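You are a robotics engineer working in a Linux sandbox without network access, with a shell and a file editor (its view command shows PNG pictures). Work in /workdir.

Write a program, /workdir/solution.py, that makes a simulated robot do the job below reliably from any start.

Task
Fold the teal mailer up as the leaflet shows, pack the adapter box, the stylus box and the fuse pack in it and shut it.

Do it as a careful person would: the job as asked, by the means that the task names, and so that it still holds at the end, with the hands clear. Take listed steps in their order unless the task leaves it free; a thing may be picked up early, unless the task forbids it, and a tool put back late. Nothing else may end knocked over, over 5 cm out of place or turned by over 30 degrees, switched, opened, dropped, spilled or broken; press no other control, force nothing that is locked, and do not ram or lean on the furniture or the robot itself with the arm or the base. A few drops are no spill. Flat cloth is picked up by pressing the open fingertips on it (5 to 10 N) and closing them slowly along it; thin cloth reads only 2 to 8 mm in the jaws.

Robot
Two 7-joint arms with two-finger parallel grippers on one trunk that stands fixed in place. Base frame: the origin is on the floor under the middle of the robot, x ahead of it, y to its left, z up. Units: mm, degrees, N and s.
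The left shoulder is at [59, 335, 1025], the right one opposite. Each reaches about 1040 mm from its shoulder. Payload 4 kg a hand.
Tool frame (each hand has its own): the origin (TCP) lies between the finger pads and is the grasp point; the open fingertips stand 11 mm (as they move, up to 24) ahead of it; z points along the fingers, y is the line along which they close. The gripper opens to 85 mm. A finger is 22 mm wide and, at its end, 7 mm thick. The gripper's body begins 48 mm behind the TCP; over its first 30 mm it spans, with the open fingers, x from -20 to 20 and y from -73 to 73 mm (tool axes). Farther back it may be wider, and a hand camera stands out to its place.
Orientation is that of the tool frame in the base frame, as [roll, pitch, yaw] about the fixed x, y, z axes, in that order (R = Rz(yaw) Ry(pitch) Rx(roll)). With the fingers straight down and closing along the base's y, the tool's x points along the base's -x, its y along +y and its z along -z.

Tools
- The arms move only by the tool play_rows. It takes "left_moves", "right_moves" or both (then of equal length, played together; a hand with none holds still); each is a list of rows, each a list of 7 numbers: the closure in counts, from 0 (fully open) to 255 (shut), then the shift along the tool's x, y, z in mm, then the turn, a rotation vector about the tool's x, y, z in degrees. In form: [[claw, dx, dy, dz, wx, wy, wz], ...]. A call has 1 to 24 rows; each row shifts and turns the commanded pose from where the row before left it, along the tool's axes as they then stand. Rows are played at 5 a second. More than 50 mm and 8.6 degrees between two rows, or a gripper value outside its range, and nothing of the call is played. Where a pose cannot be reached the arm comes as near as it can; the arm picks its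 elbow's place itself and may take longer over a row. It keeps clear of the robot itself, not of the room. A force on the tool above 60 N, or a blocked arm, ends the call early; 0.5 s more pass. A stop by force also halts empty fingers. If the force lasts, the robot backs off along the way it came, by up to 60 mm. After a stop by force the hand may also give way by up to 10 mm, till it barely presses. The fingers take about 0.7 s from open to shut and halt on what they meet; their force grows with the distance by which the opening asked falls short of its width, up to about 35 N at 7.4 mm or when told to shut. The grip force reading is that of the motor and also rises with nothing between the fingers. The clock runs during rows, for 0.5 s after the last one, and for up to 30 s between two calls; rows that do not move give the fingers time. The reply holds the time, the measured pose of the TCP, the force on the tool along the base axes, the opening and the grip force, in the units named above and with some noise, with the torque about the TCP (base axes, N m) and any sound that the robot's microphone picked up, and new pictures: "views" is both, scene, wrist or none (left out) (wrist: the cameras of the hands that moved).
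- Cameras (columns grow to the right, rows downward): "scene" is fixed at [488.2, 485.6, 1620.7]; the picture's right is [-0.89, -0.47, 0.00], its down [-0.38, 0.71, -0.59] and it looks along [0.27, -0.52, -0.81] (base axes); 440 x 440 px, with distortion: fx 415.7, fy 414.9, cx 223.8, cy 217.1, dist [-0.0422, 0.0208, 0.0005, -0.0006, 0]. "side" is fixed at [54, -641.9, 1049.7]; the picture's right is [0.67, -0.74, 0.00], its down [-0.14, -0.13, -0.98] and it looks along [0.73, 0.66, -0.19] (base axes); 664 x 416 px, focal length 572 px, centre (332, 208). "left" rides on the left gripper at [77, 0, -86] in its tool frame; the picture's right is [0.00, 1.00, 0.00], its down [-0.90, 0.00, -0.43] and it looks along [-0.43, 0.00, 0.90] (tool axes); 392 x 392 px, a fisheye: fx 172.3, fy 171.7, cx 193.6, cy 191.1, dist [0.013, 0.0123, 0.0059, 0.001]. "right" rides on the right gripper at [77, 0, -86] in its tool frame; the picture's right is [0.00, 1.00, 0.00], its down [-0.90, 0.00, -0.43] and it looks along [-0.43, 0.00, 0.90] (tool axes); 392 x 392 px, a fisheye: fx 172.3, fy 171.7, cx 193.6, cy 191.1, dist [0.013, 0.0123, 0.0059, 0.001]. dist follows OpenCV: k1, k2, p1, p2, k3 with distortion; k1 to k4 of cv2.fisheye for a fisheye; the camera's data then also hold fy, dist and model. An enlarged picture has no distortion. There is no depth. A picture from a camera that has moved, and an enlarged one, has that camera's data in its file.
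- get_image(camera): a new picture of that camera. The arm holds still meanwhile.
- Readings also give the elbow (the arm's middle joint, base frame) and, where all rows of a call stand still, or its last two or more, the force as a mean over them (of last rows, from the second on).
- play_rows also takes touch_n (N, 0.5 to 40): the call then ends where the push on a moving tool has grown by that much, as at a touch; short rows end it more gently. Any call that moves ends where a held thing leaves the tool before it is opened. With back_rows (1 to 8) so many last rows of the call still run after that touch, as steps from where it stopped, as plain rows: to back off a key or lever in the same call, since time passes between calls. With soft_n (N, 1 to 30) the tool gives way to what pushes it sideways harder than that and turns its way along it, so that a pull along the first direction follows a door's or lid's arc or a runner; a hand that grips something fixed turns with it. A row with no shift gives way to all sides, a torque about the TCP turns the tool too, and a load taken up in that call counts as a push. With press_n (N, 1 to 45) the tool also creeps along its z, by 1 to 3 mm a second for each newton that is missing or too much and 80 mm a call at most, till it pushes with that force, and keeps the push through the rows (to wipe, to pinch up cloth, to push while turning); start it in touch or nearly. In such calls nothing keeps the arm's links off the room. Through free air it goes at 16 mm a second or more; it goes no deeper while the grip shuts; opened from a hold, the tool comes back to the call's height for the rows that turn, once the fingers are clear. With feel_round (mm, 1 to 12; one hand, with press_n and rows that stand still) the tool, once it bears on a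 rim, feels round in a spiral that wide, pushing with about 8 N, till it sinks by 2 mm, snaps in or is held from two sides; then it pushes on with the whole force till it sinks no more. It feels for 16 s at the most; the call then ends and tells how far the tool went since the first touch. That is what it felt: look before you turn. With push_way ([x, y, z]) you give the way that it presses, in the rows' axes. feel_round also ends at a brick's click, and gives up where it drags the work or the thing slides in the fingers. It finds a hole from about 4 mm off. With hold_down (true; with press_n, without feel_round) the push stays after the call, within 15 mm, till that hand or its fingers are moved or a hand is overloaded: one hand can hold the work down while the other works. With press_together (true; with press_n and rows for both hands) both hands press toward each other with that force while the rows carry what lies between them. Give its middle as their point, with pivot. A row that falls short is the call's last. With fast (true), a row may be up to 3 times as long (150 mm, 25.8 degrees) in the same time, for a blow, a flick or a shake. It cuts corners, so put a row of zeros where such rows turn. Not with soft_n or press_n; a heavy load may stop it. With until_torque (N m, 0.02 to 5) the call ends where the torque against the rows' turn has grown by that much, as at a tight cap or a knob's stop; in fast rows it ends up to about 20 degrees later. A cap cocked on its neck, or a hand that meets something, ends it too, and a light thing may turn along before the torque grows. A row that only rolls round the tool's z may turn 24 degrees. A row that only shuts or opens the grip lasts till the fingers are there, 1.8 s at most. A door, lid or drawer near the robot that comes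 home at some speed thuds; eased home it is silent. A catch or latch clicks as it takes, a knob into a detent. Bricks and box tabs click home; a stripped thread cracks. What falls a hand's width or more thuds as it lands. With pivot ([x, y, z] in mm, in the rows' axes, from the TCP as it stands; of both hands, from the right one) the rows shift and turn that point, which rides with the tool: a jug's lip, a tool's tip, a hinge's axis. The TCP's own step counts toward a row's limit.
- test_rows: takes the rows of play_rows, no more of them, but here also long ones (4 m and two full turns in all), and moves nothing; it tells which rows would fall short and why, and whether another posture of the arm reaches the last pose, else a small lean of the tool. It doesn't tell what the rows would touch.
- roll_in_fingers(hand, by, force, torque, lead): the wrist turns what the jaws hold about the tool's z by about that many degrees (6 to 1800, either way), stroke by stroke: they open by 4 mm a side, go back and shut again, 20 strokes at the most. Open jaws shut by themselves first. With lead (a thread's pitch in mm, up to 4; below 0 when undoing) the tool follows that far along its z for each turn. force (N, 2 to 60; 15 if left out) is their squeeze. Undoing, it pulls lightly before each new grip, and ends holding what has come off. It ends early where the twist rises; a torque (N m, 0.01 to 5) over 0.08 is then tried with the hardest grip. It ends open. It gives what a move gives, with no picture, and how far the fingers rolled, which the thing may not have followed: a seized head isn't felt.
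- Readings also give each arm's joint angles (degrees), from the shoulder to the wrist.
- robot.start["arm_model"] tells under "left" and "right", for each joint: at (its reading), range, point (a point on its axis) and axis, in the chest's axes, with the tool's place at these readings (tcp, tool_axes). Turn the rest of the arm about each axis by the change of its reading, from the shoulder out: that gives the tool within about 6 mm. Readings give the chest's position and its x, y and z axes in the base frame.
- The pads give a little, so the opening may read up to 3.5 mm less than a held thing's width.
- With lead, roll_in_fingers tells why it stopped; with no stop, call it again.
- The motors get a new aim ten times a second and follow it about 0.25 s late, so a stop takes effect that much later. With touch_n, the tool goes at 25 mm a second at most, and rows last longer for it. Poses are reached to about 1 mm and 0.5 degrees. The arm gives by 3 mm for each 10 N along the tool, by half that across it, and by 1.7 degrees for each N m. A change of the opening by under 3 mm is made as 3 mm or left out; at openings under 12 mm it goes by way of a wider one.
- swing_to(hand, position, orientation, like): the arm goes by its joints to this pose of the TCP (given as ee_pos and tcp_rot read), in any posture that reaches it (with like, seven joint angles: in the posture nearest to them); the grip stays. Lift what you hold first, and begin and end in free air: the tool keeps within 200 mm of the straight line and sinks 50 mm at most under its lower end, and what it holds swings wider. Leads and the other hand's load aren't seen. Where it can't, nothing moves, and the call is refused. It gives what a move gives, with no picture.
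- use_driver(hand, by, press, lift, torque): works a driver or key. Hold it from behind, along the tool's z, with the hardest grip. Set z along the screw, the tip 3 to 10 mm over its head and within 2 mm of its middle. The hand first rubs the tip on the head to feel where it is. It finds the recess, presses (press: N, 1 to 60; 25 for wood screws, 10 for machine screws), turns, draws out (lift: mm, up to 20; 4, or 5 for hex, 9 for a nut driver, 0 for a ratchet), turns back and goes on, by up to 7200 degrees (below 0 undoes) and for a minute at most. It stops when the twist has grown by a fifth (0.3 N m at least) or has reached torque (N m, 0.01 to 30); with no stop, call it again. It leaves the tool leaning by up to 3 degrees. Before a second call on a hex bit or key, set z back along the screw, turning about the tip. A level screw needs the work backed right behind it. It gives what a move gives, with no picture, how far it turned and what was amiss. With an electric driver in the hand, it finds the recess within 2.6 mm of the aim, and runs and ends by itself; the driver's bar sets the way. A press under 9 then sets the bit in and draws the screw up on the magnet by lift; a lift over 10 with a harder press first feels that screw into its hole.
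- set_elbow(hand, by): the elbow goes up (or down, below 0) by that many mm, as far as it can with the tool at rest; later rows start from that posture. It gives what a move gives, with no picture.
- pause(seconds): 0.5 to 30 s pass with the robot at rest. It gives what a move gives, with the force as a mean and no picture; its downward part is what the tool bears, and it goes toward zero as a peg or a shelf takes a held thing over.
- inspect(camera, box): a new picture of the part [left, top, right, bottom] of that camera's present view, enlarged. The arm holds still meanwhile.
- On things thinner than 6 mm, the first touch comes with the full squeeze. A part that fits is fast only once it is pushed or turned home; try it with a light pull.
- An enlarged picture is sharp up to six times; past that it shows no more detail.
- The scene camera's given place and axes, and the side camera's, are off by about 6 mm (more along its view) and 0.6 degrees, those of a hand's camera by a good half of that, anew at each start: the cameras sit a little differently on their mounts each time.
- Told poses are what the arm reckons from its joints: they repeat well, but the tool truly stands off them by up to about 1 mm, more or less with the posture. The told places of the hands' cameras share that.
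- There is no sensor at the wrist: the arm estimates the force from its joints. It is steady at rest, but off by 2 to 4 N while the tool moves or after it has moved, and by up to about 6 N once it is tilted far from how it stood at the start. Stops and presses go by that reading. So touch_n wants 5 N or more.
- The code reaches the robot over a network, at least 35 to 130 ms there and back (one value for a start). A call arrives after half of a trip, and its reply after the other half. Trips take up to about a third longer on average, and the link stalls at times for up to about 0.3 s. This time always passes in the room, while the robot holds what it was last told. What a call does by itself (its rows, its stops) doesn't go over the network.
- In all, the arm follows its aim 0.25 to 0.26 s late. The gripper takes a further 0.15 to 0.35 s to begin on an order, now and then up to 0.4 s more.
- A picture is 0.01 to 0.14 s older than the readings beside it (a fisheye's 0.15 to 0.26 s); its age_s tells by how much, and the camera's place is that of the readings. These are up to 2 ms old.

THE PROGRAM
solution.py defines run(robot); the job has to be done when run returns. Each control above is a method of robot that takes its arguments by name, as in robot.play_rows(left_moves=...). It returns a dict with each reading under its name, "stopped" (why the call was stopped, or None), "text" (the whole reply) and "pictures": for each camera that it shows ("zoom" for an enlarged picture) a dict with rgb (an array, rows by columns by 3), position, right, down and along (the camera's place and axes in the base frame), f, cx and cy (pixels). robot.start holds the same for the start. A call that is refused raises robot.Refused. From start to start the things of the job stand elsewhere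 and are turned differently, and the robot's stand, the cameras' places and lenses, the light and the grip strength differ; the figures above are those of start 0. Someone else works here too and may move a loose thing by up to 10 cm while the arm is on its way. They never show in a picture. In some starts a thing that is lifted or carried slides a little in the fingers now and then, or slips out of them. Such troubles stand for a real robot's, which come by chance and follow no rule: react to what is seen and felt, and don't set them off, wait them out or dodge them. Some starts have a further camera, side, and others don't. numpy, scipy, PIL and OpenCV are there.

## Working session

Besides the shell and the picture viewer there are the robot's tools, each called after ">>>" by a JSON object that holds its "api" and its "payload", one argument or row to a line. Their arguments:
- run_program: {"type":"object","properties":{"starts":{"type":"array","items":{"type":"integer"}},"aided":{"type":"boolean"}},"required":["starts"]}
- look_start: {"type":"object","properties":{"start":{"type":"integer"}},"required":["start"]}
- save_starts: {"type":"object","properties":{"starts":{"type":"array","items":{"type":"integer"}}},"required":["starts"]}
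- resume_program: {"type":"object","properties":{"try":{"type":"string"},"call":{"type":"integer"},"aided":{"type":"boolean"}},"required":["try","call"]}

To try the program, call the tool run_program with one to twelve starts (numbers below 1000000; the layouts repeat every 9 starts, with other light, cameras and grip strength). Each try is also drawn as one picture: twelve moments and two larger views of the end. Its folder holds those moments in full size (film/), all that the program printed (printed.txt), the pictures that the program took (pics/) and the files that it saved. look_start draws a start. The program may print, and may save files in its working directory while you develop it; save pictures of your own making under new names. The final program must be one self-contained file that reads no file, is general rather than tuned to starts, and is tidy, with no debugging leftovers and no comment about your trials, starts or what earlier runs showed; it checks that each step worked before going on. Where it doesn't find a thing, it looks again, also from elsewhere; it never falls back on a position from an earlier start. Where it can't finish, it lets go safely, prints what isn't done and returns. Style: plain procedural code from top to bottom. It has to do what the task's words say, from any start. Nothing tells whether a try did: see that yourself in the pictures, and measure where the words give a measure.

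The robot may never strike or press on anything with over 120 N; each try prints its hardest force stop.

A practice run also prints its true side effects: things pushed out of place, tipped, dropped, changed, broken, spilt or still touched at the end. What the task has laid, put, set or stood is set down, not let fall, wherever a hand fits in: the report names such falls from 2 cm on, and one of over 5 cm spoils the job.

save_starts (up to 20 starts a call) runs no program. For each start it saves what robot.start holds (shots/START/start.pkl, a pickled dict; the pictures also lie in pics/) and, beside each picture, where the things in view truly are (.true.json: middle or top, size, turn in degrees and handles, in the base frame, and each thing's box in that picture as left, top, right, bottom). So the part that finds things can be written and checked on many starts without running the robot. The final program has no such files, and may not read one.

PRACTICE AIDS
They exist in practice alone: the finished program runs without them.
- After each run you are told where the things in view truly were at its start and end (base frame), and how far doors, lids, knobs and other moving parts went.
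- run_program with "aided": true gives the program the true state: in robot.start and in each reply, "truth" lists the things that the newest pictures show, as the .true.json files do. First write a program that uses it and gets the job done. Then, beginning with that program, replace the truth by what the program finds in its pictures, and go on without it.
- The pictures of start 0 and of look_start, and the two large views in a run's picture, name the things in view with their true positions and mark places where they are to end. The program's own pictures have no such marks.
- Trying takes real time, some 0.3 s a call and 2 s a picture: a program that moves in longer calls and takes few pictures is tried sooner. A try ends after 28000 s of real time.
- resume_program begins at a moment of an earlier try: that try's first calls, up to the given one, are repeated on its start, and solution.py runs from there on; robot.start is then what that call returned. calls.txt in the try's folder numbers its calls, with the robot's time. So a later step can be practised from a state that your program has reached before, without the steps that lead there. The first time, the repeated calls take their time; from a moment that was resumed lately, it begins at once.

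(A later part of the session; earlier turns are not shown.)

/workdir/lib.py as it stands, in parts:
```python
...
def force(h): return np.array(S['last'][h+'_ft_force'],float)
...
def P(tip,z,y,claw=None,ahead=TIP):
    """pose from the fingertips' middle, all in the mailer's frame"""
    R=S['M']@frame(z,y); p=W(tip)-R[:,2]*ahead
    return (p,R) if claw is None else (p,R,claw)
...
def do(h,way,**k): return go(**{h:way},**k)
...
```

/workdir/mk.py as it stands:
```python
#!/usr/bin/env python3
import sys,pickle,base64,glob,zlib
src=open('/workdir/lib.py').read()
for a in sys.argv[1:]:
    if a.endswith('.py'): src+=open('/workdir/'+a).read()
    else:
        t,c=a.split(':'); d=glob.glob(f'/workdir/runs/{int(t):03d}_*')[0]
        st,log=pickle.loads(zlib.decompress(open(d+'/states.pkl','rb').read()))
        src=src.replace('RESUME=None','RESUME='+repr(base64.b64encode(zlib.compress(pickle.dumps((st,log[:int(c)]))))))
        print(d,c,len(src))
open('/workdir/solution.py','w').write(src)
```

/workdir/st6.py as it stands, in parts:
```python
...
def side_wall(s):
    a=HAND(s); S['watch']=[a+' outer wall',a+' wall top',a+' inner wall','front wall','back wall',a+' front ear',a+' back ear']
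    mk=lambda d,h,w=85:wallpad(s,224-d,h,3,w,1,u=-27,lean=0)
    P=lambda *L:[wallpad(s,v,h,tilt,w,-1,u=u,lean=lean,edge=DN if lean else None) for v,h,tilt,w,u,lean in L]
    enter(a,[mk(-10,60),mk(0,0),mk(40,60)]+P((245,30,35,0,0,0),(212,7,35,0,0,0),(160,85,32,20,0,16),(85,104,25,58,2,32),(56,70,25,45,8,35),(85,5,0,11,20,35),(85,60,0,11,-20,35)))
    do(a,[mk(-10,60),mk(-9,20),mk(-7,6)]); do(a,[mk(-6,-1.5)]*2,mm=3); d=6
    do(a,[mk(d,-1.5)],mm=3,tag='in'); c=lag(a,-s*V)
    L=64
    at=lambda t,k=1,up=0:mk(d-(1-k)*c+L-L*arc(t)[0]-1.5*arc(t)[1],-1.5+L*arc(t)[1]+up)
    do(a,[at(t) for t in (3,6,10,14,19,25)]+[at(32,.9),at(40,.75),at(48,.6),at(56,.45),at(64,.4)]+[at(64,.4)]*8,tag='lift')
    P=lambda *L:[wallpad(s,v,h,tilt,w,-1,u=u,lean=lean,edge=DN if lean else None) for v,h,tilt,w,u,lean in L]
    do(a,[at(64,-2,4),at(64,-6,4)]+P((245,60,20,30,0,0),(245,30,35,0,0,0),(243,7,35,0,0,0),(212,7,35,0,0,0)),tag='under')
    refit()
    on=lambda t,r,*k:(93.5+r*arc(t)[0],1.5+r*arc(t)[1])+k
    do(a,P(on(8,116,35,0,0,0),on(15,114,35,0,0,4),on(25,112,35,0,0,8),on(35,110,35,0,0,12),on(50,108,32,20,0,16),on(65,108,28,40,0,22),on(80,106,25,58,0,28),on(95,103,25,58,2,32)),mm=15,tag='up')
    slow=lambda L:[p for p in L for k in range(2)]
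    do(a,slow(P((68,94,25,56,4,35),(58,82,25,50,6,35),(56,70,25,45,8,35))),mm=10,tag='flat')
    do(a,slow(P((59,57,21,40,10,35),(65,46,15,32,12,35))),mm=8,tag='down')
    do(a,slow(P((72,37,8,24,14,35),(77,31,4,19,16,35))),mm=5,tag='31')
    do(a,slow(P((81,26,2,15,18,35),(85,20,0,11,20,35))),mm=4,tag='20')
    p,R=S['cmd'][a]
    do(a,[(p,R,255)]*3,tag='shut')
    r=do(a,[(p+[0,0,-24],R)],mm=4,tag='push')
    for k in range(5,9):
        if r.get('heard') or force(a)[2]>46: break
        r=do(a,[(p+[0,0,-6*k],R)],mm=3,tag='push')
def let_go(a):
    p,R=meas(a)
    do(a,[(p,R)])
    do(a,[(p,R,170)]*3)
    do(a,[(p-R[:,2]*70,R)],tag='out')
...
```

>>> {"api": "run_program", "payload": {
  "starts": [13,22,1],
  "aided": true
}}

```text
start 13: the program ran to its end; ended at 648 s after 234 calls; force stops 0; side effects: none; picture: runs/056_start13/film.png
truly, at the start (base frame, mm): teal mailer middle [612.0, 42.0, 741.0], turned -80.0 degrees; adapter box middle [686.0, 264.0, 748.0], turned -105.0 degrees; teal mailer inside top [616.0, 43.0, 743.0], turned -80.0 degrees; stylus box middle [774.0, 272.0, 748.0], turned -94.0 degrees; fuse pack middle [736.0, -339.0, 748.0], turned -124.0 degrees; teal mailer right front ear middle [550.0, -82.0, 741.0], turned to -0.0 degrees (shut 90.0, open 0.0); teal mailer right inner wall middle [645.0, -149.0, 741.0], turned to -0.0 degrees (shut 90.0, open 0.0); teal mailer right wall top middle [639.0, -115.0, 741.0], turned to -0.0 degrees (shut 90.0, open 0.0); teal mailer left inner wall middle [579.0, 233.0, 741.0], turned to -0.0 degrees (shut 90.0, open 0.0); teal mailer right outer wall middle [633.0, -81.0, 741.0], turned to -0.0 degrees (shut 90.0, open 0.0); teal mailer left wall top middle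 [585.0, 200.0, 741.0], turned to -0.0 degrees (shut 90.0, open 0.0); teal mailer left front ear middle [512.0, 139.0, 741.0], turned to -0.0 degrees (shut 90.0, open 0.0); teal mailer left outer wall middle [591.0, 166.0, 741.0], turned to -0.0 degrees (shut 90.0, open 0.0); teal mailer front wall middle [530.0, 28.0, 741.0], turned to 0.0 degrees (shut 90.0, open 0.0); teal mailer right back ear middle [711.0, -55.0, 741.0], turned to 0.0 degrees (shut 90.0, open 0.0); teal mailer left back ear middle [673.0, 167.0, 741.0], turned to 0.0 degrees (shut 90.0, open 0.0)
truly, at the end (base frame, mm): teal mailer middle [595.0, 56.0, 741.0], turned -89.0 degrees; adapter box middle [600.0, 112.0, 751.0], turned -1.0 degrees; teal mailer inside top [599.0, 56.0, 743.0], turned -89.0 degrees; stylus box middle [598.0, 3.0, 751.0], turned 2.0 degrees; fuse pack middle [599.0, 57.0, 751.0], turned -180.0 degrees; teal mailer tuck flap middle [545.0, 56.0, 880.0], turned to -5.5 degrees (shut 90.0, open 0.0); teal mailer right lid wing middle [595.0, -27.0, 814.0], turned to 88.3 degrees (shut 90.0, open 0.0); teal mailer right wall top middle [597.0, -34.0, 805.0], turned to 79.0 degrees (shut 90.0, open 0.0); teal mailer lid middle [607.0, 56.0, 833.0], turned to 56.0 degrees (shut 90.0, open 0.0); teal mailer right inner wall middle [597.0, -30.0, 775.0], turned to 100.2 degrees (shut 90.0, open 0.0); teal mailer right outer wall middle [597.0, -37.0, 773.0], turned to 89.6 degrees (shut 90.0, open 0.0); teal mailer right front ear middle [567.0, -34.0, 772.0], turned to 89.5 degrees (shut 90.0, open 0.0); teal mailer front wall middle [544.0, 55.0, 773.0], turned to 89.3 degrees (shut 90.0, open 0.0); teal mailer right back ear middle [626.0, -34.0, 772.0], turned to 89.5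 degrees (shut 90.0, open 0.0); teal mailer left lid wing middle [593.0, 139.0, 814.0], turned to 88.3 degrees (shut 90.0, open 0.0); teal mailer left wall top middle [594.0, 146.0, 805.0], turned to 78.0 degrees (shut 90.0, open 0.0)
truly, parts that move: teal mailer right front ear turns from 90 (shut) to 0 (open) degrees: -0 at the start, -25.7 to 167.3 on the way, 89.5 at the end; teal mailer right inner wall turns from 90 (shut) to 0 (open) degrees: -0 at the start, -0 to 135.3 on the way, 100.2 at the end; teal mailer right wall top turns from 90 (shut) to 0 (open) degrees: -0 at the start, -0 to 80.7 on the way, 79 at the end; teal mailer left inner wall turns from 90 (shut) to 0 (open) degrees: -0 at the start, -0 to 132.4 on the way, 100.4 at the end; teal mailer right outer wall turns from 90 (shut) to 0 (open) degrees: -0 at the start, -0.2 to 90.5 on the way, 89.6 at the end; teal mailer left wall top turns from 90 (shut) to 0 (open) degrees: -0 at the start, -0 to 80.9 on the way, 78 at the end; teal mailer left front ear turns from 90 (shut) to 0 (open) degrees: -0 at the start, -25.7 to 167.8 on the way, 89.5 at the end; teal mailer left outer wall turns from 90 (shut) to 0 (open) degrees: -0 at the start, -0.2 to 90.5 on the way, 89.7 at the end
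calls 234 real 1035

start 22: the program crashed; ended at 547 s after 194 calls; force stops 3, the hardest at 62 N; side effects: none; picture: runs/056_start22/film.png
truly, at the start (base frame, mm): teal mailer middle [612.0, 43.0, 741.0], turned -80.0 degrees; adapter box middle [686.0, 265.0, 748.0], turned -105.0 degrees; teal mailer inside top [616.0, 43.0, 743.0], turned -80.0 degrees; stylus box middle [774.0, 273.0, 748.0], turned -94.0 degrees; fuse pack middle [736.0, -339.0, 748.0], turned -124.0 degrees; teal mailer left inner wall middle [579.0, 234.0, 741.0], turned to -0.0 degrees (shut 90.0, open 0.0); teal mailer left wall top middle [585.0, 200.0, 741.0], turned to -0.0 degrees (shut 90.0, open 0.0); teal mailer left outer wall middle [591.0, 166.0, 741.0], turned to -0.0 degrees (shut 90.0, open 0.0); teal mailer left front ear middle [512.0, 140.0, 741.0], turned to -0.0 degrees (shut 90.0, open 0.0); teal mailer left back ear middle [673.0, 167.0, 741.0], turned to 0.0 degrees (shut 90.0, open 0.0); teal mailer right front ear middle [551.0, -82.0, 741.0], turned to -0.0 degrees (shut 90.0, open 0.0); teal mailer right inner wall middle [645.0, -148.0, 741.0], turned to -0.0 degrees (shut 90.0, open 0.0); teal mailer right wall top middle [639.0, -115.0, 741.0], turned to -0.0 degrees (shut 90.0, open 0.0); teal mailer right outer wall middle [633.0, -81.0, 741.0], turned to -0.0 degrees (shut 90.0, open 0.0); teal mailer front wall middle [530.0, 29.0, 741.0], turned to 0.0 degrees (shut 90.0, open 0.0); teal mailer left lid wing middle [756.0, 174.0, 741.0], turned to 0.0 degrees (shut 90.0, open 0.0)
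truly, at the end (base frame, mm): teal mailer middle [608.0, 54.0, 741.0], turned -92.0 degrees; adapter box middle [614.0, 109.0, 751.0], turned -3.0 degrees; teal mailer inside top [612.0, 54.0, 743.0], turned -92.0 degrees; stylus box middle [613.0, 0.0, 751.0], turned 0.0 degrees; fuse pack middle [610.0, 54.0, 751.0], turned 178.0 degrees; teal mailer left lid wing middle [667.0, 157.0, 854.0], turned to 0.4 degrees (shut 90.0, open 0.0); teal mailer left wall top middle [611.0, 144.0, 804.0], turned to 93.0 degrees (shut 90.0, open 0.0); teal mailer left outer wall middle [611.0, 148.0, 773.0], turned to 89.6 degrees (shut 90.0, open 0.0); teal mailer right lid wing middle [638.0, -31.0, 856.0], turned to 86.4 degrees (shut 90.0, open 0.0); teal mailer left front ear middle [582.0, 145.0, 771.0], turned to 89.5 degrees (shut 90.0, open 0.0); teal mailer left inner wall middle [611.0, 140.0, 773.0], turned to 86.4 degrees (shut 90.0, open 0.0); teal mailer left back ear middle [641.0, 143.0, 772.0], turned to 89.4 degrees (shut 90.0, open 0.0); teal mailer tuck flap middle [641.0, 53.0, 915.0], turned to 69.1 degrees (shut 90.0, open 0.0); teal mailer right wall top middle [603.0, -79.0, 794.0], turned to 33.8 degrees (shut 90.0, open 0.0); teal mailer right inner wall middle [604.0, -49.0, 804.0], turned to 83.1 degrees (shut 90.0, open 0.0); teal mailer lid middle [664.0, 52.0, 854.0], turned to -1.5 degrees (shut 90.0, open 0.0)
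truly, parts that move: teal mailer left inner wall turns from 90 (shut) to 0 (open) degrees: -0 at the start, -0 to 93.2 on the way, 86.4 at the end; teal mailer left wall top turns from 90 (shut) to 0 (open) degrees: -0 at the start, -0.1 to 98.5 on the way, 93 at the end; teal mailer left outer wall turns from 90 (shut) to 0 (open) degrees: -0 at the start, -0.2 to 90.2 on the way, 89.6 at the end; teal mailer left front ear turns from 90 (shut) to 0 (open) degrees: -0 at the start, -28.9 to 166 on the way, 89.5 at the end; teal mailer left back ear turns from 90 (shut) to 0 (open) degrees: 0 at the start, -32.2 to 155.3 on the way, 89.4 at the end; teal mailer right front ear turns from 90 (shut) to 0 (open) degrees: -0 at the start, -28.9 to 165.9 on the way, 87 at the end; teal mailer right inner wall turns from 90 (shut) to 0 (open) degrees: -0 at the start, -0.1 to 136.7 on the way, 83.1 at the end; teal mailer right wall top turns from 90 (shut) to 0 (open) degrees: -0 at the start, -0.1 to 61.3 on the way, 33.8 at the end
calls 193 real 877
Traceback (most recent call last):
  File "solution.py", line 199, in run
    try: main(px)
         ~~~~^^^^
  File "solution.py", line 564, in main
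    if abs(robot.start['truth'][0]['centre'][1]-42)<3 or any(t['name']=='teal mailer' and abs(t['centre'][1]-42)<3 for t in robot.start['truth']): _m2(robot)
                                                                                                                                                   ~~~^^^^^^^
  File "solution.py", line 556, in main
    _main(robot); refit(); side_hold(-1); close(1)
    ~~~~~^^^^^^^
  File "solution.py", line 524, in main
    rim_hold(-1); wing(1); unhold('right'); park('right',-1); refit()
    ~~~~~~~~^^^^
  File "solution.py", line 443, in rim_hold
    h=HAND(s); enter(h,[rimpose(55*s,85),rimpose(55*s,65)])
               ~~~~~^^^^^^^^^^^^^^^^^^^^^^^^^^^^^^^^^^^^^^^
  File "solution.py", line 324, in enter
    r=note(S['robot'].swing_to(hand=h,position=[float(x) for x in top[0]],orientation=[float(x) for x in Rot.from_matrix(top[1]).as_euler('xyz',degrees=True)],like=[float(x) for x in q]))
           ~~~~~~~~~~~~~~~~~~~^^^^^^^^^^^^^^^^^^^^^^^^^^^^^^^^^^^^^^^^^^^^^^^^^^^^^^^^^^^^^^^^^^^^^^^^^^^^^^^^^^^^^^^^^^^^^^^^^^^^^^^^^^^^^^^^^^^^^^^^^^^^^^^^^^^^^^^^^^^^^^^^^^^^^^^^^^^^
  File "solution.py", line 189, in g
    else: r=f(**a)
            ~^^^^^
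Refused: it found no way there; nothing moved

start 1: the program ran to its end; ended at 369 s after 141 calls; force stops 0; side effects: none; picture: runs/056_start1/film.png
truly, at the start (base frame, mm): teal mailer middle [596.0, 66.0, 741.0], turned -79.0 degrees; adapter box middle [706.0, 310.0, 748.0], turned -87.0 degrees; teal mailer inside top [600.0, 67.0, 743.0], turned -79.0 degrees; stylus box middle [863.0, 270.0, 748.0], turned -74.0 degrees; fuse pack middle [708.0, -250.0, 748.0], turned -112.0 degrees; teal mailer right front ear middle [539.0, -60.0, 741.0], turned to -0.0 degrees (shut 90.0, open 0.0); teal mailer right inner wall middle [635.0, -124.0, 741.0], turned to -0.0 degrees (shut 90.0, open 0.0); teal mailer right wall top middle [628.0, -91.0, 741.0], turned to -0.0 degrees (shut 90.0, open 0.0); teal mailer right outer wall middle [621.0, -57.0, 741.0], turned to -0.0 degrees (shut 90.0, open 0.0); teal mailer left inner wall middle [558.0, 256.0, 741.0], turned to -0.0 degrees (shut 90.0, open 0.0); teal mailer left wall top middle [565.0, 223.0, 741.0], turned to -0.0 degrees (shut 90.0, open 0.0); teal mailer left front ear middle [494.0, 160.0, 741.0], turned to -0.0 degrees (shut 90.0, open 0.0); teal mailer left outer wall middle [572.0, 189.0, 741.0], turned to -0.0 degrees (shut 90.0, open 0.0); teal mailer front wall middle [515.0, 50.0, 741.0], turned to 0.0 degrees (shut 90.0, open 0.0); teal mailer right back ear middle [699.0, -28.0, 741.0], turned to 0.0 degrees (shut 90.0, open 0.0); teal mailer left back ear middle [654.0, 192.0, 741.0], turned to 0.0 degrees (shut 90.0, open 0.0)
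truly, at the end (base frame, mm): teal mailer middle [587.0, 74.0, 741.0], turned -88.0 degrees; adapter box middle [706.0, 310.0, 748.0], turned -87.0 degrees; teal mailer inside top [591.0, 74.0, 743.0], turned -88.0 degrees; stylus box middle [863.0, 270.0, 748.0], turned -74.0 degrees; fuse pack middle [708.0, -250.0, 748.0], turned -112.0 degrees; teal mailer right lid wing middle [648.0, -29.0, 854.0], turned to -4.1 degrees (shut 90.0, open 0.0); teal mailer left lid wing middle [639.0, 181.0, 854.0], turned to 0.4 degrees (shut 90.0, open 0.0); teal mailer left wall top middle [582.0, 206.0, 794.0], turned to 34.2 degrees (shut 90.0, open 0.0); teal mailer left inner wall middle [583.0, 178.0, 808.0], turned to 73.6 degrees (shut 90.0, open 0.0); teal mailer right wall top middle [590.0, -17.0, 805.0], turned to 84.2 degrees (shut 90.0, open 0.0); teal mailer left outer wall middle [583.0, 187.0, 766.0], turned to 51.6 degrees (shut 90.0, open 0.0); teal mailer right outer wall middle [590.0, -20.0, 773.0], turned to 89.6 degrees (shut 90.0, open 0.0); teal mailer right front ear middle [560.0, -17.0, 772.0], turned to 89.4 degrees (shut 90.0, open 0.0); teal mailer right inner wall middle [590.0, -13.0, 775.0], turned to 95.1 degrees (shut 90.0, open 0.0); teal mailer left front ear middle [554.0, 162.0, 772.0], turned to 90.5 degrees (shut 90.0, open 0.0); teal mailer right back ear middle [620.0, -15.0, 772.0], turned to 89.4 degrees (shut 90.0, open 0.0)
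truly, parts that move: teal mailer right front ear turns from 90 (shut) to 0 (open) degrees: -0 at the start, -25.7 to 166.3 on the way, 89.4 at the end; teal mailer right inner wall turns from 90 (shut) to 0 (open) degrees: -0 at the start, -0 to 134.8 on the way, 95.1 at the end; teal mailer right wall top turns from 90 (shut) to 0 (open) degrees: -0 at the start, -0.1 to 85.4 on the way, 84.2 at the end; teal mailer right outer wall turns from 90 (shut) to 0 (open) degrees: -0 at the start, -0.2 to 90.4 on the way, 89.6 at the end; teal mailer left inner wall turns from 90 (shut) to 0 (open) degrees: -0 at the start, -0 to 133.9 on the way, 73.6 at the end; teal mailer left wall top turns from 90 (shut) to 0 (open) degrees: -0 at the start, -0 to 64.1 on the way, 34.2 at the end; teal mailer left front ear turns from 90 (shut) to 0 (open) degrees: -0 at the start, -25.7 to 172 on the way, 90.5 at the end; teal mailer left outer wall turns from 90 (shut) to 0 (open) degrees: -0 at the start, -0.2 to 90.4 on the way, 51.6 at the end
calls 141 real 684
```

```bash
cd /workdir; for d in runs/056* runs/057* runs/058*; do echo $d; grep -E "rel\]|rest\]|pinch|push\]|lift\]|STOP|SHORT|LIMIT|ENTER|clamp|\[62|\[50|free|pushed" $d/log.txt | sed -E 's/ e -?[0-9]+,-?[0-9]+,-?[0-9]+//' | cut -c1-150; done
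```

```text
runs/056_start1
#5 [pushed] 16s l 66,181,26 F 1,0,0 w0 r -5,-170,27 e 0,0,1 F 1,0,0 w0 |  | -22,16,2 y0 t0
#17 [lift] 40s r 181,-71,60 F -1,-3,0 w85 | 54.0 0.1 -0.1 | 0,0,2 y0 t0
#21 [pinch] 47s r 178,-111,44 F 0,-1,0 w3 | 55.3 0.1 -0.1 | 1,0,2 y0 t0
#35 [rel] 86s r 110,-238,132 F -1,2,0 w0 | 86.3 1.3 -12.6 31.0 0.0 | 1,0,2 y0 t0
#41 [rel] 114s r -116,40,98 F 0,2,-2 w0 | 86.2 -10.4 85.8 | 6,1,2 y2 t0
#56 [rest] 160s r 14,-228,116 F 0,0,-1 w32 | 90.5 84.8 | 1,-1,1 y1 t0
#61 [rest] 178s r -41,-198,152 F -1,1,-1 w34 | 87.4 86.3 | 1,-1,1 y1 t0
#76 [rest] 216s l 14,227,117 F -2,-1,0 w32 | 89.6 84.7 | 1,1,1 y2 t0
#81 [rest] 237s l -41,197,152 F -2,-1,0 w34 | 90.4 86.5 | 3,2,1 y1 t0
#92 [lift] 258s l -26,147,69 F -1,2,2 w85 | -0.0 17.4 48.8 86.5 84.3 90.4 89.5 | 1,1,1 y1 t0
#100 [push] 277s l 16,91,44 F -15,6,38 w9 | 90.4 60.1 119.5 86.6 84.6 89.9 89.9 | 1,1,1 y1 t0
#101 [push] 278s l 18,91,39 F -11,4,39 w9 | 90.3 61.3 118.4 86.6 84.6 89.9 89.9 | 1,1,1 y1 t0
#102 [push] 279s l 18,91,37 F -14,5,47 w9 | 90.3 63.2 116.6 86.6 84.6 89.8 89.8 | 1,1,1 y1 t0
#123 [lift] 339s r -27,-146,70 F 0,-1,2 w85 | 0.1 17.3 49.6 86.8 85.0 85.5 90.3 | 1,0,1 y2 t0
#131 [push] 356s r 16,-90,42 F -10,-3,32 w9 | 90.4 60.3 119.3 86.8 85.0 89.9 89.9 | 1,1,1 y2 t0
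#132 [push] 357s r 18,-90,38 F -9,-4,32 w9 | 90.3 61.3 118.4 86.8 85.3 89.9 89.9 | 1,1,1 y2 t0
#133 [push] 358s r 18,-90,37 F -12,-6,41 w9 | 90.3 63.1 116.7 86.8 85.3 89.8 89.8 | 1,1,1 y2 t0
#134 [push] 359s r 18,-90,34 F -14,-5,48 w10 <heard=click> | 89.6 83.7 96.7 86.7 85.3 89.4 89.4 | 1,1,1 y2 t0
runs/056_start13
#5 [pushed] 16s l 45,184,26 F 0,0,-1 w0 r -16,-171,26 e 1,0,0 F -3,-2,1 w0 |  | -39,18,2 y0 t0
#17 [lift] 40s r 181,-71,60 F -3,-4,1 w85 | 52.7 0.1 -0.0 | 1,0,2 y0 t0
#21 [pinch] 47s r 178,-111,44 F 0,-4,-1 w3 | 55.0 0.1 -0.0 | 1,0,2 y0 t0
#35 [rel] 87s r 110,-239,131 F -5,-7,2 w0 | 86.7 1.2 -13.7 29.5 0.0 | 1,0,2 y0 t0
#41 [rel] 114s r -116,41,98 F -2,-4,-1 w0 | 86.2 -10.4 86.3 | 5,0,2 y1 t0
#56 [rest] 160s r 13,-227,117 F -5,-4,0 w32 | 87.7 86.3 | 1,0,1 y1 t0
#61 [rest] 180s r -41,-197,152 F -2,-2,-1 w34 | 87.7 85.4 | 2,-1,1 y1 t0
#76 [rest] 219s l 13,227,117 F 0,0,-2 w32 | 87.7 86.0 | 1,1,1 y1 t0
#81 [rest] 240s l -41,198,152 F 0,-2,-1 w34 | 88.4 86.5 | 3,2,1 y1 t0
#92 [lift] 262s l -27,146,70 F 1,1,1 w85 | 0.0 24.4 42.6 86.5 85.7 88.3 87.6 | 1,1,1 y1 t0
#101 [push] 282s l 15,91,45 F -12,4,36 w9 | 90.4 59.9 119.7 86.6 85.9 89.9 89.9 | 2,1,1 y1 t0
#102 [push] 283s l 16,91,41 F -12,6,42 w9 | 90.4 61.3 118.4 86.6 85.9 89.9 89.9 | 2,1,1 y1 t0
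#103 [push] 284s l 18,91,37 F -12,5,43 w9 | 90.2 63.7 116.2 86.6 85.9 89.8 89.8 | 2,1,1 y1 t0
#104 [push] 285s l 18,91,35 F -15,5,50 w10 | 89.7 77.2 103.1 86.6 85.9 89.5 89.5 | 2,1,1 y1 t0
#125 [lift] 345s r -26,-146,70 F -1,-5,4 w85 | -0.0 19.6 46.5 91.1 88.5 85.1 87.6 | 1,0,2 y1 t0
#134 [push] 364s r 15,-90,44 F -16,-9,34 w9 | 90.4 59.9 119.7 91.0 88.5 89.9 89.9 | 1,0,1 y1 t0
#135 [push] 365s r 16,-90,41 F -17,-10,39 w9 | 90.4 61.1 118.6 91.0 88.5 89.9 89.9 | 1,0,1 y1 t0
#136 [push] 366s r 18,-90,37 F -17,-10,42 w9 | 90.3 63.1 116.7 90.9 88.5 89.8 89.8 | 1,0,1 y1 t0
#137 [push] 367s r 18,-90,35 F -18,-11,48 w10 | 89.8 76.3 104.0 90.7 88.5 89.5 89.5 | 1,0,1 y1 t0
#154 [pushed] 412s l 0,10,56 F 0,-2,-1 w0 |  | 0,0,1 y1 t0
#164 [pushed] 450s l 1,-10,56 F 1,-2,-1 w0 |  | 0,0,1 y1 t0
#183 [pinch] 503s r 56,-80,206 F -5,-7,1 w3 | 0.9 -0.4 89.4 -3.9 | 1,-1,1 y1 t0
#187 [rest] 514s r 11,-203,176 F -5,-5,-1 w26 | 69.3 1.6 89.9 -3.9 | 2,-1,1 y1 t0
#193 [rest] 540s r 10,-223,158 F -3,-5,1 w0 | 86.9 -1.4 89.3 69.2 | 2,-1,1 y1 t0
#207 [rest] 574s l 10,223,158 F 1,-1,-3 w0 | 87.6 -1.3 89.3 69.0 | 1,0,1 y1 t0
#220 [50] 617s l -44,15,130 F 0,-3,3 w85 | 48.6 68.9 88.1 88.9 90.6 | 1,1,1 y1 t0
#221 [clamp] 621s l -33,15,117 F 0,-1,3 w40 | 49.9 114.9 88.2 88.9 90.6 | 2,2,1 y1 t0
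#222 [62] 624s l -43,15,99 F 0,-2,2 w50 | 58.6 108.4 88.4 88.9 90.2 | 2,2,1 y1 t0
#234 [free] 648s l -50,15,145 F -2,-3,1 w69 r -12,-107,133 e 0,0,0 F -3,-2,-2 w50 | 56.0 -5.5 88.3 88.3 89.3 | 7,2,1 y1 t0
runs/056_start22
#5 [pushed] 16s l 46,184,28 F 1,-1,3 w0 r -15,-170,28 e 2,0,2 F -2,1,3 w0 |  | -25,18,2 y-3 t0
#17 [lift] 42s r 182,-71,60 F -2,-1,3 w85 | 54.3 0.1 -0.1 | 0,-1,2 y-3 t0
#21 [pinch] 48s r 178,-112,44 F -1,-2,0 w3 | 54.9 0.1 -0.1 | 0,-1,2 y-3 t0
#35 [rel] 89s r 109,-240,131 F -2,0,1 w0 | 86.6 1.3 -13.5 27.9 0.0 | 0,0,2 y-3 t0
#41 [rel] 116s r -117,40,99 F -2,0,1 w0 | 87.0 -12.1 86.3 | 5,0,2 y-2 t0
#56 [rest] 165s r 13,-228,116 F -2,-1,0 w32 | 89.9 85.8 | 1,-1,1 y-2 t0
#61 [rest] 185s r -41,-197,152 F -1,0,0 w34 | 86.9 86.3 | 1,-1,1 y-2 t0
#76 [rest] 222s l 13,227,117 F 1,-2,0 w32 | 88.3 85.8 | 1,0,1 y-2 t0
#81 [rest] 243s l -42,198,152 F 1,-2,1 w34 | 87.6 87.3 | 2,1,1 y-2 t0
#92 [lift] 264s l -27,147,70 F 0,3,3 w85 | -0.0 32.4 32.3 87.2 85.4 87.6 88.3 | 1,0,1 y-2 t0
#100 [push] 280s l 16,88,59 F 1,0,4 w19 STOP row 6 (left hand): the force on the tool passed its limit at 62 N (th | 89.1 93.3 69.5 87.2 85.9 89.4 89.
#101 [push] 283s l 17,89,59 F -2,0,6 w18 STOP row 13 (left hand): the force on the tool passed its limit at 60 N (t | 89.0 87.8 77.3 87.2 85.8 89.3 89
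#102 [push] 287s l 20,87,54 F -1,-2,2 w16 STOP row 15 (left hand): the force on the tool passed its limit at 61 N (t | 89.3 77.0 93.2 87.2 85.6 89.4 8
#103 [push] 291s l 23,88,36 F -10,0,48 w10 <heard=click> | 89.9 94.7 85.8 87.9 87.5 89.5 89.5 | 9,-2,1 y-2 t0
#124 [lift] 348s r -26,-147,71 F -1,-2,2 w85 | -0.0 15.6 48.8 90.9 88.5 86.5 89.5 | 0,0,2 y-2 t0
#132 [push] 366s r 15,-90,46 F -18,-9,41 w9 | 90.4 59.5 120.1 90.6 88.5 89.9 89.9 | 1,0,1 y-2 t0
#133 [push] 367s r 15,-90,46 F -19,-10,49 w9 | 90.4 60.8 118.8 90.6 88.5 89.9 89.9 | 1,0,1 y-2 t0
#150 [pushed] 410s l 1,10,57 F 0,0,0 w0 |  | 0,0,1 y-2 t0
#160 [pushed] 449s l 1,-10,56 F 2,-1,1 w0 |  | 0,0,1 y-2 t0
#179 [pinch] 504s r 55,-80,206 F -1,-1,-1 w3 | 1.0 0.0 88.9 -3.5 | 1,-1,1 y-2 t0
#183 [rest] 515s r 10,-203,175 F -3,-1,-1 w26 | 69.2 1.5 89.6 -3.5 | 2,0,1 y-2 t0
#189 [rest] 542s r 10,-222,158 F -2,-1,0 w0 | 146.0 -1.5 88.3 69.1 | 3,-1,2 y-2 t0
runs/057*
runs/058*grep: runs/057*/log.txt: No such file or directory
grep: runs/058*/log.txt: No such file or directory
```

```bash
cd /workdir
f(){ sed -E 's/ e (-?[0-9]+,-?[0-9]+,-?[0-9]+)/ e\1/' | cut -c1-170; }; grep -E "^#(9[3-9]|10[0-6]) " runs/056_start22/log.txt | f; echo;  grep -E "^#(9[3-9]|10[0-6]) " runs/056_start1/log.txt | f; echo; grep -E "^#(21[5-9]|22[0-9]) " runs/056_start13/log.txt | f; grep -E "^#(12[5-9]|13[0-6]) " runs/056_start22/log.txt | f
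```

```text
#93 [under] 266s l 0,226,26 e0,0,-1 F 0,0,-1 w0 | 1.5 15.4 15.1 87.2 85.4 87.6 88.3 | 1,0,1 y-2 t0
#94 [up] 270s l 1,120,112 e0,0,0 F 2,-2,1 w58 | 73.7 29.1 27.4 87.2 85.4 87.6 88.2 | 1,0,1 y-2 t0
#95 [flat] 272s l 4,86,83 e0,0,1 F -1,-3,2 w46 | 89.7 54.9 31.3 87.2 85.4 89.5 89.4 | 1,1,1 y-2 t0
#96 [down] 274s l 8,86,67 e0,-1,1 F 0,-2,3 w32 | 90.2 97.2 29.1 87.2 85.5 89.7 89.7 | 1,1,1 y-2 t0
#97 [31] 275s l 11,88,59 e0,-1,3 F -4,-1,7 w20 | 90.0 97.9 62.0 87.2 85.7 89.5 89.5 | 1,1,1 y-2 t0
#98 [20] 277s l 13,87,59 e-2,-4,12 F -13,-2,22 w20 | 89.7 98.5 61.8 87.2 85.8 89.5 89.4 | 2,1,1 y-3 t0
#99 [shut] 278s l 14,87,59 e-1,-3,12 F -12,-2,22 w20 | 89.5 98.4 62.2 87.2 85.9 89.4 89.4 | 2,1,1 y-3 t0
#100 [push] 280s l 16,88,59 e0,0,0 F 1,0,4 w19 STOP row 6 (left hand): the force on the tool passed its limit at 62 N (th | 89.1 93.3 69.5 87.2 85.9 89.4 89.3 | 5,1,1 y-3
#101 [push] 283s l 17,89,59 e0,0,0 F -2,0,6 w18 STOP row 13 (left hand): the force on the tool passed its limit at 60 N (t | 89.0 87.8 77.3 87.2 85.8 89.3 89.3 | 6,1,1 y-
#102 [push] 287s l 20,87,54 e0,0,0 F -1,-2,2 w16 STOP row 15 (left hand): the force on the tool passed its limit at 61 N (t | 89.3 77.0 93.2 87.2 85.6 89.4 89.4 | 7,-1,2 
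#103 [push] 291s l 23,88,36 e8,-2,32 F -10,0,48 w10 <heard=click> | 89.9 94.7 85.8 87.9 87.5 89.5 89.5 | 9,-2,1 y-2 t0
#106 [out] 295s l -21,89,91 e-1,1,0 F 1,-1,2 w28 | 89.6 93.4 85.9 88.2 88.2 89.4 89.4 | 10,-2,1 y-2 t0

#93 [under] 261s l 0,226,26 e0,0,-1 F 0,1,-1 w0 | 1.7 6.3 24.8 86.5 84.3 90.4 89.5 | 1,1,1 y1 t0
#94 [up] 265s l 1,121,111 e0,0,-1 F 0,0,1 w59 | 70.6 16.4 47.4 86.5 84.3 90.4 89.5 | 0,1,1 y1 t0
#95 [flat] 268s l 4,87,82 e-1,0,0 F -2,-1,1 w46 | 87.5 16.9 77.7 86.5 84.3 90.4 89.5 | 0,1,1 y1 t0
#96 [down] 269s l 7,87,66 e-1,0,-1 F -1,-1,1 w32 | 88.5 14.8 118.9 86.5 84.3 90.3 89.6 | 0,1,1 y1 t0
#97 [31] 271s l 10,87,58 e-1,-1,2 F -4,-2,3 w20 | 90.4 24.5 133.9 86.5 84.4 90.0 89.9 | 0,1,1 y1 t0
#98 [20] 273s l 15,89,48 e0,-1,1 F -2,-1,4 w12 | 90.4 52.7 122.4 86.6 84.5 90.0 89.9 | 1,1,1 y1 t0
#99 [shut] 275s l 15,91,47 e0,0,0 F -1,0,2 w9 | 90.4 57.9 121.6 86.6 84.6 89.9 89.9 | 1,1,1 y1 t0
#100 [push] 277s l 16,91,44 e1,0,22 F -15,6,38 w9 | 90.4 60.1 119.5 86.6 84.6 89.9 89.9 | 1,1,1 y1 t0
#101 [push] 278s l 18,91,39 e3,1,23 F -11,4,39 w9 | 90.3 61.3 118.4 86.6 84.6 89.9 89.9 | 1,1,1 y1 t0
#102 [push] 279s l 18,91,37 e4,1,26 F -14,5,47 w9 | 90.3 63.2 116.6 86.6 84.6 89.8 89.8 | 1,1,1 y1 t0
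#105 [out] 282s l -24,91,92 e0,0,-1 F -1,-1,-1 w28 | 80.3 34.5 76.2 86.5 84.6 89.0 88.1 | 1,1,1 y1 t0

#215 [hold] 598s r -11,-105,83 e1,1,-1 F -9,-6,30 w52 | 87.6 -1.3 89.3 69.0 | 0,0,1 y1 t0
#218 [16] 615s l -10,15,153 e1,0,0 F 1,-3,2 w85 | 13.1 69.3 87.6 86.8 90.6 | 1,1,1 y1 t0
#219 [32] 616s l -28,15,143 e1,0,1 F 2,-2,2 w85 | 28.3 69.1 87.6 87.8 90.6 | 1,1,1 y1 t0
#220 [50] 617s l -44,15,130 e0,0,1 F 0,-3,3 w85 | 48.6 68.9 88.1 88.9 90.6 | 1,1,1 y1 t0
#221 [clamp] 621s l -33,15,117 e0,0,0 F 0,-1,3 w40 | 49.9 114.9 88.2 88.9 90.6 | 2,2,1 y1 t0
#222 [62] 624s l -43,15,99 e0,0,1 F 0,-2,2 w50 | 58.6 108.4 88.4 88.9 90.2 | 2,2,1 y1 t0
#223 [open] 626s l -47,15,109 e3,0,5 F 3,-3,6 w75 | 55.0 57.7 88.3 88.9 88.9 | 2,2,1 y1 t0
#225 [86] 628s l -55,16,92 e-3,1,0 F -6,-1,3 w71 | 88.4 -20.8 88.3 89.1 89.2 | 7,2,1 y1 t0
#226 [90] 630s l -54,16,88 e-3,1,1 F -7,0,4 w72 | 91.5 -24.8 88.3 89.1 89.2 | 7,2,1 y1 t0
#227 [93] 631s l -55,16,86 e-4,1,2 F -10,1,7 w72 | 91.5 -25.2 88.3 89.1 89.2 | 7,2,1 y1 t0
#125 [under] 351s r 0,-226,26 e0,0,-1 F -1,-2,0 w0 | 1.6 4.9 25.7 90.9 88.5 86.5 89.5 | 0,0,2 y-2 t0
#126 [up] 354s r 1,-120,113 e0,0,1 F 0,-1,3 w58 | 73.0 13.7 45.3 90.7 88.5 88.3 89.5 | 0,0,2 y-2 t0
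#127 [flat] 357s r 4,-87,83 e0,0,0 F -3,-1,3 w46 | 86.3 14.7 81.6 90.6 88.5 89.2 89.5 | 0,0,1 y-2 t0
#128 [down] 358s r 8,-87,67 e0,0,1 F 0,-1,2 w32 | 87.8 13.0 120.3 90.6 88.5 89.3 89.7 | 0,0,1 y-2 t0
#129 [31] 360s r 9,-86,59 e-2,2,3 F -5,0,8 w21 | 90.4 19.6 136.7 90.6 88.5 90.1 90.1 | 1,0,1 y-2 t0
#130 [20] 363s r 14,-89,49 e-1,2,2 F -3,0,4 w12 | 90.4 52.2 123.1 90.6 88.5 90.1 90.1 | 1,0,1 y-2 t0
#131 [shut] 364s r 15,-90,47 e0,1,1 F -2,1,3 w9 | 90.5 57.2 122.2 90.6 88.5 89.9 89.9 | 1,0,1 y-2 t0
#132 [push] 366s r 15,-90,46 e0,1,24 F -18,-9,41 w9 | 90.4 59.5 120.1 90.6 88.5 89.9 89.9 | 1,0,1 y-2 t0
#133 [push] 367s r 15,-90,46 e0,1,29 F -19,-10,49 w9 | 90.4 60.8 118.8 90.6 88.5 89.9 89.9 | 1,0,1 y-2 t0
#136 [out] 370s r -26,-90,101 e1,0,-1 F -1,0,-1 w28 | 56.0 32.6 78.8 90.9 88.5 87.4 89.3 | 1,-1,2 y-2 t0
```

```bash
cd /workdir; python3 - <<'E'
s=open('st6.py').read()
a=s.index("    do(a,slow(P((59,57,21,40,10,35)"); b=s.index("def let_go")
new='''    do(a,slow(P((57,56,21,42,10,35),(59,42,16,38,12,35),(63,31,11,33,14,35))),mm=8,tag='down')
    do(a,slow(P((70,28,7,26,15,35),(77,28,3,19,16,35))),mm=5,tag='77')
    do(a,slow(P((81,28,1,19,16,35),(85,28,0,11,16,35),(85,28,0,11,16,35))),mm=4,tag='85')
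    for h in (16,10,6,2,-2,-6,-10):
        r=do(a,P((85,h,0,11,20,35)),mm=3,tag=h)
        if force(a)[2]>40: break
'''
open('st7.py','w').write(s[:a]+new+s[b:])
open('w1.py','w').write('''
_lg=let_go
def let_go(a):
    _lg(a); raise SystemExit
_m=main
def main(robot):
    try: _m(robot)
    except SystemExit: pass
''')
E
sed -i 's/d=glob.glob(f./d=glob.glob(f"\/workdir\/runs\/{t}")[0] if "_" in t else glob.glob(f'"'"'/' mk.py; grep glob.glob mk.py; ./mk.py poses.py ent.py st7.py w1.py 056_start22:95
```

```text
        t,c=a.split(':'); d=glob.glob(f"/workdir/runs/{t}")[0] if "_" in t else glob.glob(f'/workdir/runs/{int(t):03d}_*')[0]
/workdir/runs/056_start22 95 2249544
```

>>> {"api": "resume_program", "payload": {
  "try": "056_start22",
  "call": 95,
  "aided": true
}}

```text
start 22: the program ran to its end; ended at 291 s after 13 calls; force stops 0; side effects: post box is still touched; picture: runs/057_start22/film.png
truly, at the start (base frame, mm): teal mailer middle [612.0, 43.0, 741.0], turned -80.0 degrees; adapter box middle [686.0, 265.0, 748.0], turned -105.0 degrees; teal mailer inside top [616.0, 43.0, 743.0], turned -80.0 degrees; stylus box middle [774.0, 273.0, 748.0], turned -94.0 degrees; fuse pack middle [736.0, -339.0, 748.0], turned -124.0 degrees; teal mailer left inner wall middle [579.0, 234.0, 741.0], turned to -0.0 degrees (shut 90.0, open 0.0); teal mailer left wall top middle [585.0, 200.0, 741.0], turned to -0.0 degrees (shut 90.0, open 0.0); teal mailer left outer wall middle [591.0, 166.0, 741.0], turned to -0.0 degrees (shut 90.0, open 0.0); teal mailer left front ear middle [512.0, 140.0, 741.0], turned to -0.0 degrees (shut 90.0, open 0.0); teal mailer left back ear middle [673.0, 167.0, 741.0], turned to 0.0 degrees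 (shut 90.0, open 0.0); teal mailer right front ear middle [551.0, -82.0, 741.0], turned to -0.0 degrees (shut 90.0, open 0.0); teal mailer right inner wall middle [645.0, -148.0, 741.0], turned to -0.0 degrees (shut 90.0, open 0.0); teal mailer right wall top middle [639.0, -115.0, 741.0], turned to -0.0 degrees (shut 90.0, open 0.0); teal mailer right outer wall middle [633.0, -81.0, 741.0], turned to -0.0 degrees (shut 90.0, open 0.0); teal mailer front wall middle [530.0, 29.0, 741.0], turned to 0.0 degrees (shut 90.0, open 0.0); teal mailer left lid wing middle [756.0, 174.0, 741.0], turned to 0.0 degrees (shut 90.0, open 0.0)
truly, at the end (base frame, mm): teal mailer middle [598.0, 61.0, 741.0], turned -93.0 degrees; adapter box middle [690.0, 260.0, 748.0], turned -104.0 degrees; teal mailer inside top [602.0, 60.0, 743.0], turned -93.0 degrees; stylus box middle [774.0, 273.0, 748.0], turned -94.0 degrees; fuse pack middle [736.0, -339.0, 748.0], turned -124.0 degrees; teal mailer left wall top middle [602.0, 151.0, 806.0], turned to 69.7 degrees (shut 90.0, open 0.0); teal mailer right back ear middle [625.0, -31.0, 773.0], turned to 89.8 degrees (shut 90.0, open 0.0); teal mailer right front ear middle [563.0, -29.0, 773.0], turned to 86.8 degrees (shut 90.0, open 0.0); teal mailer left front ear middle [571.0, 152.0, 773.0], turned to 89.5 degrees (shut 90.0, open 0.0); teal mailer left inner wall middle [602.0, 146.0, 776.0], turned to 107.4 degrees (shut 90.0, open 0.0); teal mailer left outer wall middle [602.0, 154.0, 773.0], turned to 89.7 degrees (shut 90.0, open 0.0); teal mailer back wall middle [651.0, 58.0, 773.0], turned to 85.7 degrees (shut 90.0, open 0.0); teal mailer front wall middle [545.0, 63.0, 773.0], turned to 87.1 degrees (shut 90.0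, open 0.0); teal mailer left back ear middle [633.0, 149.0, 773.0], turned to 89.4 degrees (shut 90.0, open 0.0); teal mailer right outer wall middle [592.0, -64.0, 742.0], turned to 0.2 degrees (shut 90.0, open 0.0); teal mailer left lid wing middle [663.0, 163.0, 854.0], turned to 0.4 degrees (shut 90.0, open 0.0)
truly, parts that move: teal mailer left inner wall turns from 90 (shut) to 0 (open) degrees: -0 at the start, -0 to 107.4 on the way, 107.4 at the end; teal mailer left wall top turns from 90 (shut) to 0 (open) degrees: -0 at the start, -0.1 to 98.2 on the way, 69.7 at the end; teal mailer left outer wall turns from 90 (shut) to 0 (open) degrees: -0 at the start, -0.2 to 90.3 on the way, 89.7 at the end; teal mailer left front ear turns from 90 (shut) to 0 (open) degrees: -0 at the start, -28.9 to 166 on the way, 89.5 at the end; teal mailer left back ear turns from 90 (shut) to 0 (open) degrees: 0 at the start, -32.2 to 155.3 on the way, 89.4 at the end; teal mailer right front ear turns from 90 (shut) to 0 (open) degrees: -0 at the start, -28.9 to 165.9 on the way, 86.8 at the end; teal mailer right inner wall turns from 90 (shut) to 0 (open) degrees: -0 at the start, -0 to 0.1 on the way, 0 at the end; teal mailer right wall top turns from 90 (shut) to 0 (open) degrees: -0 at the start, -0.1 to 0.1 on the way, 0.1 at the end
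#95 [flat] 272s l 4,86,83 e 0,0,1 F -1,-3,2 w46 | 89.7 54.9 31.3 87.2 85.4 89.5 89.4 | 1,1,1 y-2 t0
#96 [down] 276s l 10,84,54 e 0,0,1 F -1,0,3 w33 | 90.3 98.2 44.0 87.2 85.6 89.8 89.8 | 1,1,1 y-2 t0
#97 [77] 278s l 11,87,53 e 0,-1,-1 F -1,-4,1 w21 | 89.1 97.0 64.4 87.2 85.8 89.3 89.3 | 1,1,1 y-2 t0
#98 [85] 280s l 11,89,55 e 0,-1,0 F -1,-2,1 w16 | 89.3 78.7 90.4 87.2 85.7 89.4 89.4 | 2,2,1 y-2 t0
#99 [16] 282s l 13,90,55 e -2,-1,12 F -14,0,22 w16 | 89.7 76.9 92.6 87.2 85.7 89.5 89.4 | 3,2,1 y-3 t0
#100 [10] 283s l 15,89,52 e 0,-1,16 F -12,0,27 w16 | 89.9 76.1 93.8 87.2 85.7 89.5 89.5 | 3,2,1 y-3 t0
#101 [6] 284s l 16,89,50 e 1,-1,17 F -11,1,28 w16 | 90.0 75.2 95.1 87.2 85.7 89.5 89.5 | 3,2,1 y-3 t0
#102 [2] 285s l 18,90,41 e 3,0,13 F -2,0,17 w14 | 89.6 70.3 104.5 87.2 85.7 89.5 89.5 | 3,2,1 y-3 t0
#103 [-2] 286s l 19,91,35 e 4,1,11 F -2,-1,14 w12 | 89.7 69.9 107.0 87.1 85.7 89.5 89.5 | 3,2,1 y-3 t0
#104 [-6] 287s l 19,91,35 e 4,1,14 F -3,0,19 w12 | 89.7 70.0 107.0 87.1 85.7 89.5 89.5 | 3,2,1 y-3 t0
#105 [-10] 288s l 19,91,34 e 4,1,18 F -6,1,26 w12 | 89.7 70.1 106.9 87.1 85.7 89.5 89.5 | 3,2,1 y-3 t0
#108 [out] 291s l -21,91,91 e 0,0,0 F 0,-2,0 w29 | 89.7 69.7 107.4 87.1 85.7 89.5 89.4 | 4,3,1 y-3 t0
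calls 108 real 59
```

```bash
cd /workdir; ./mk.py poses.py ent.py st7.py w1.py 056_start1:95
```

```text
/workdir/runs/056_start1 95 1973948
```

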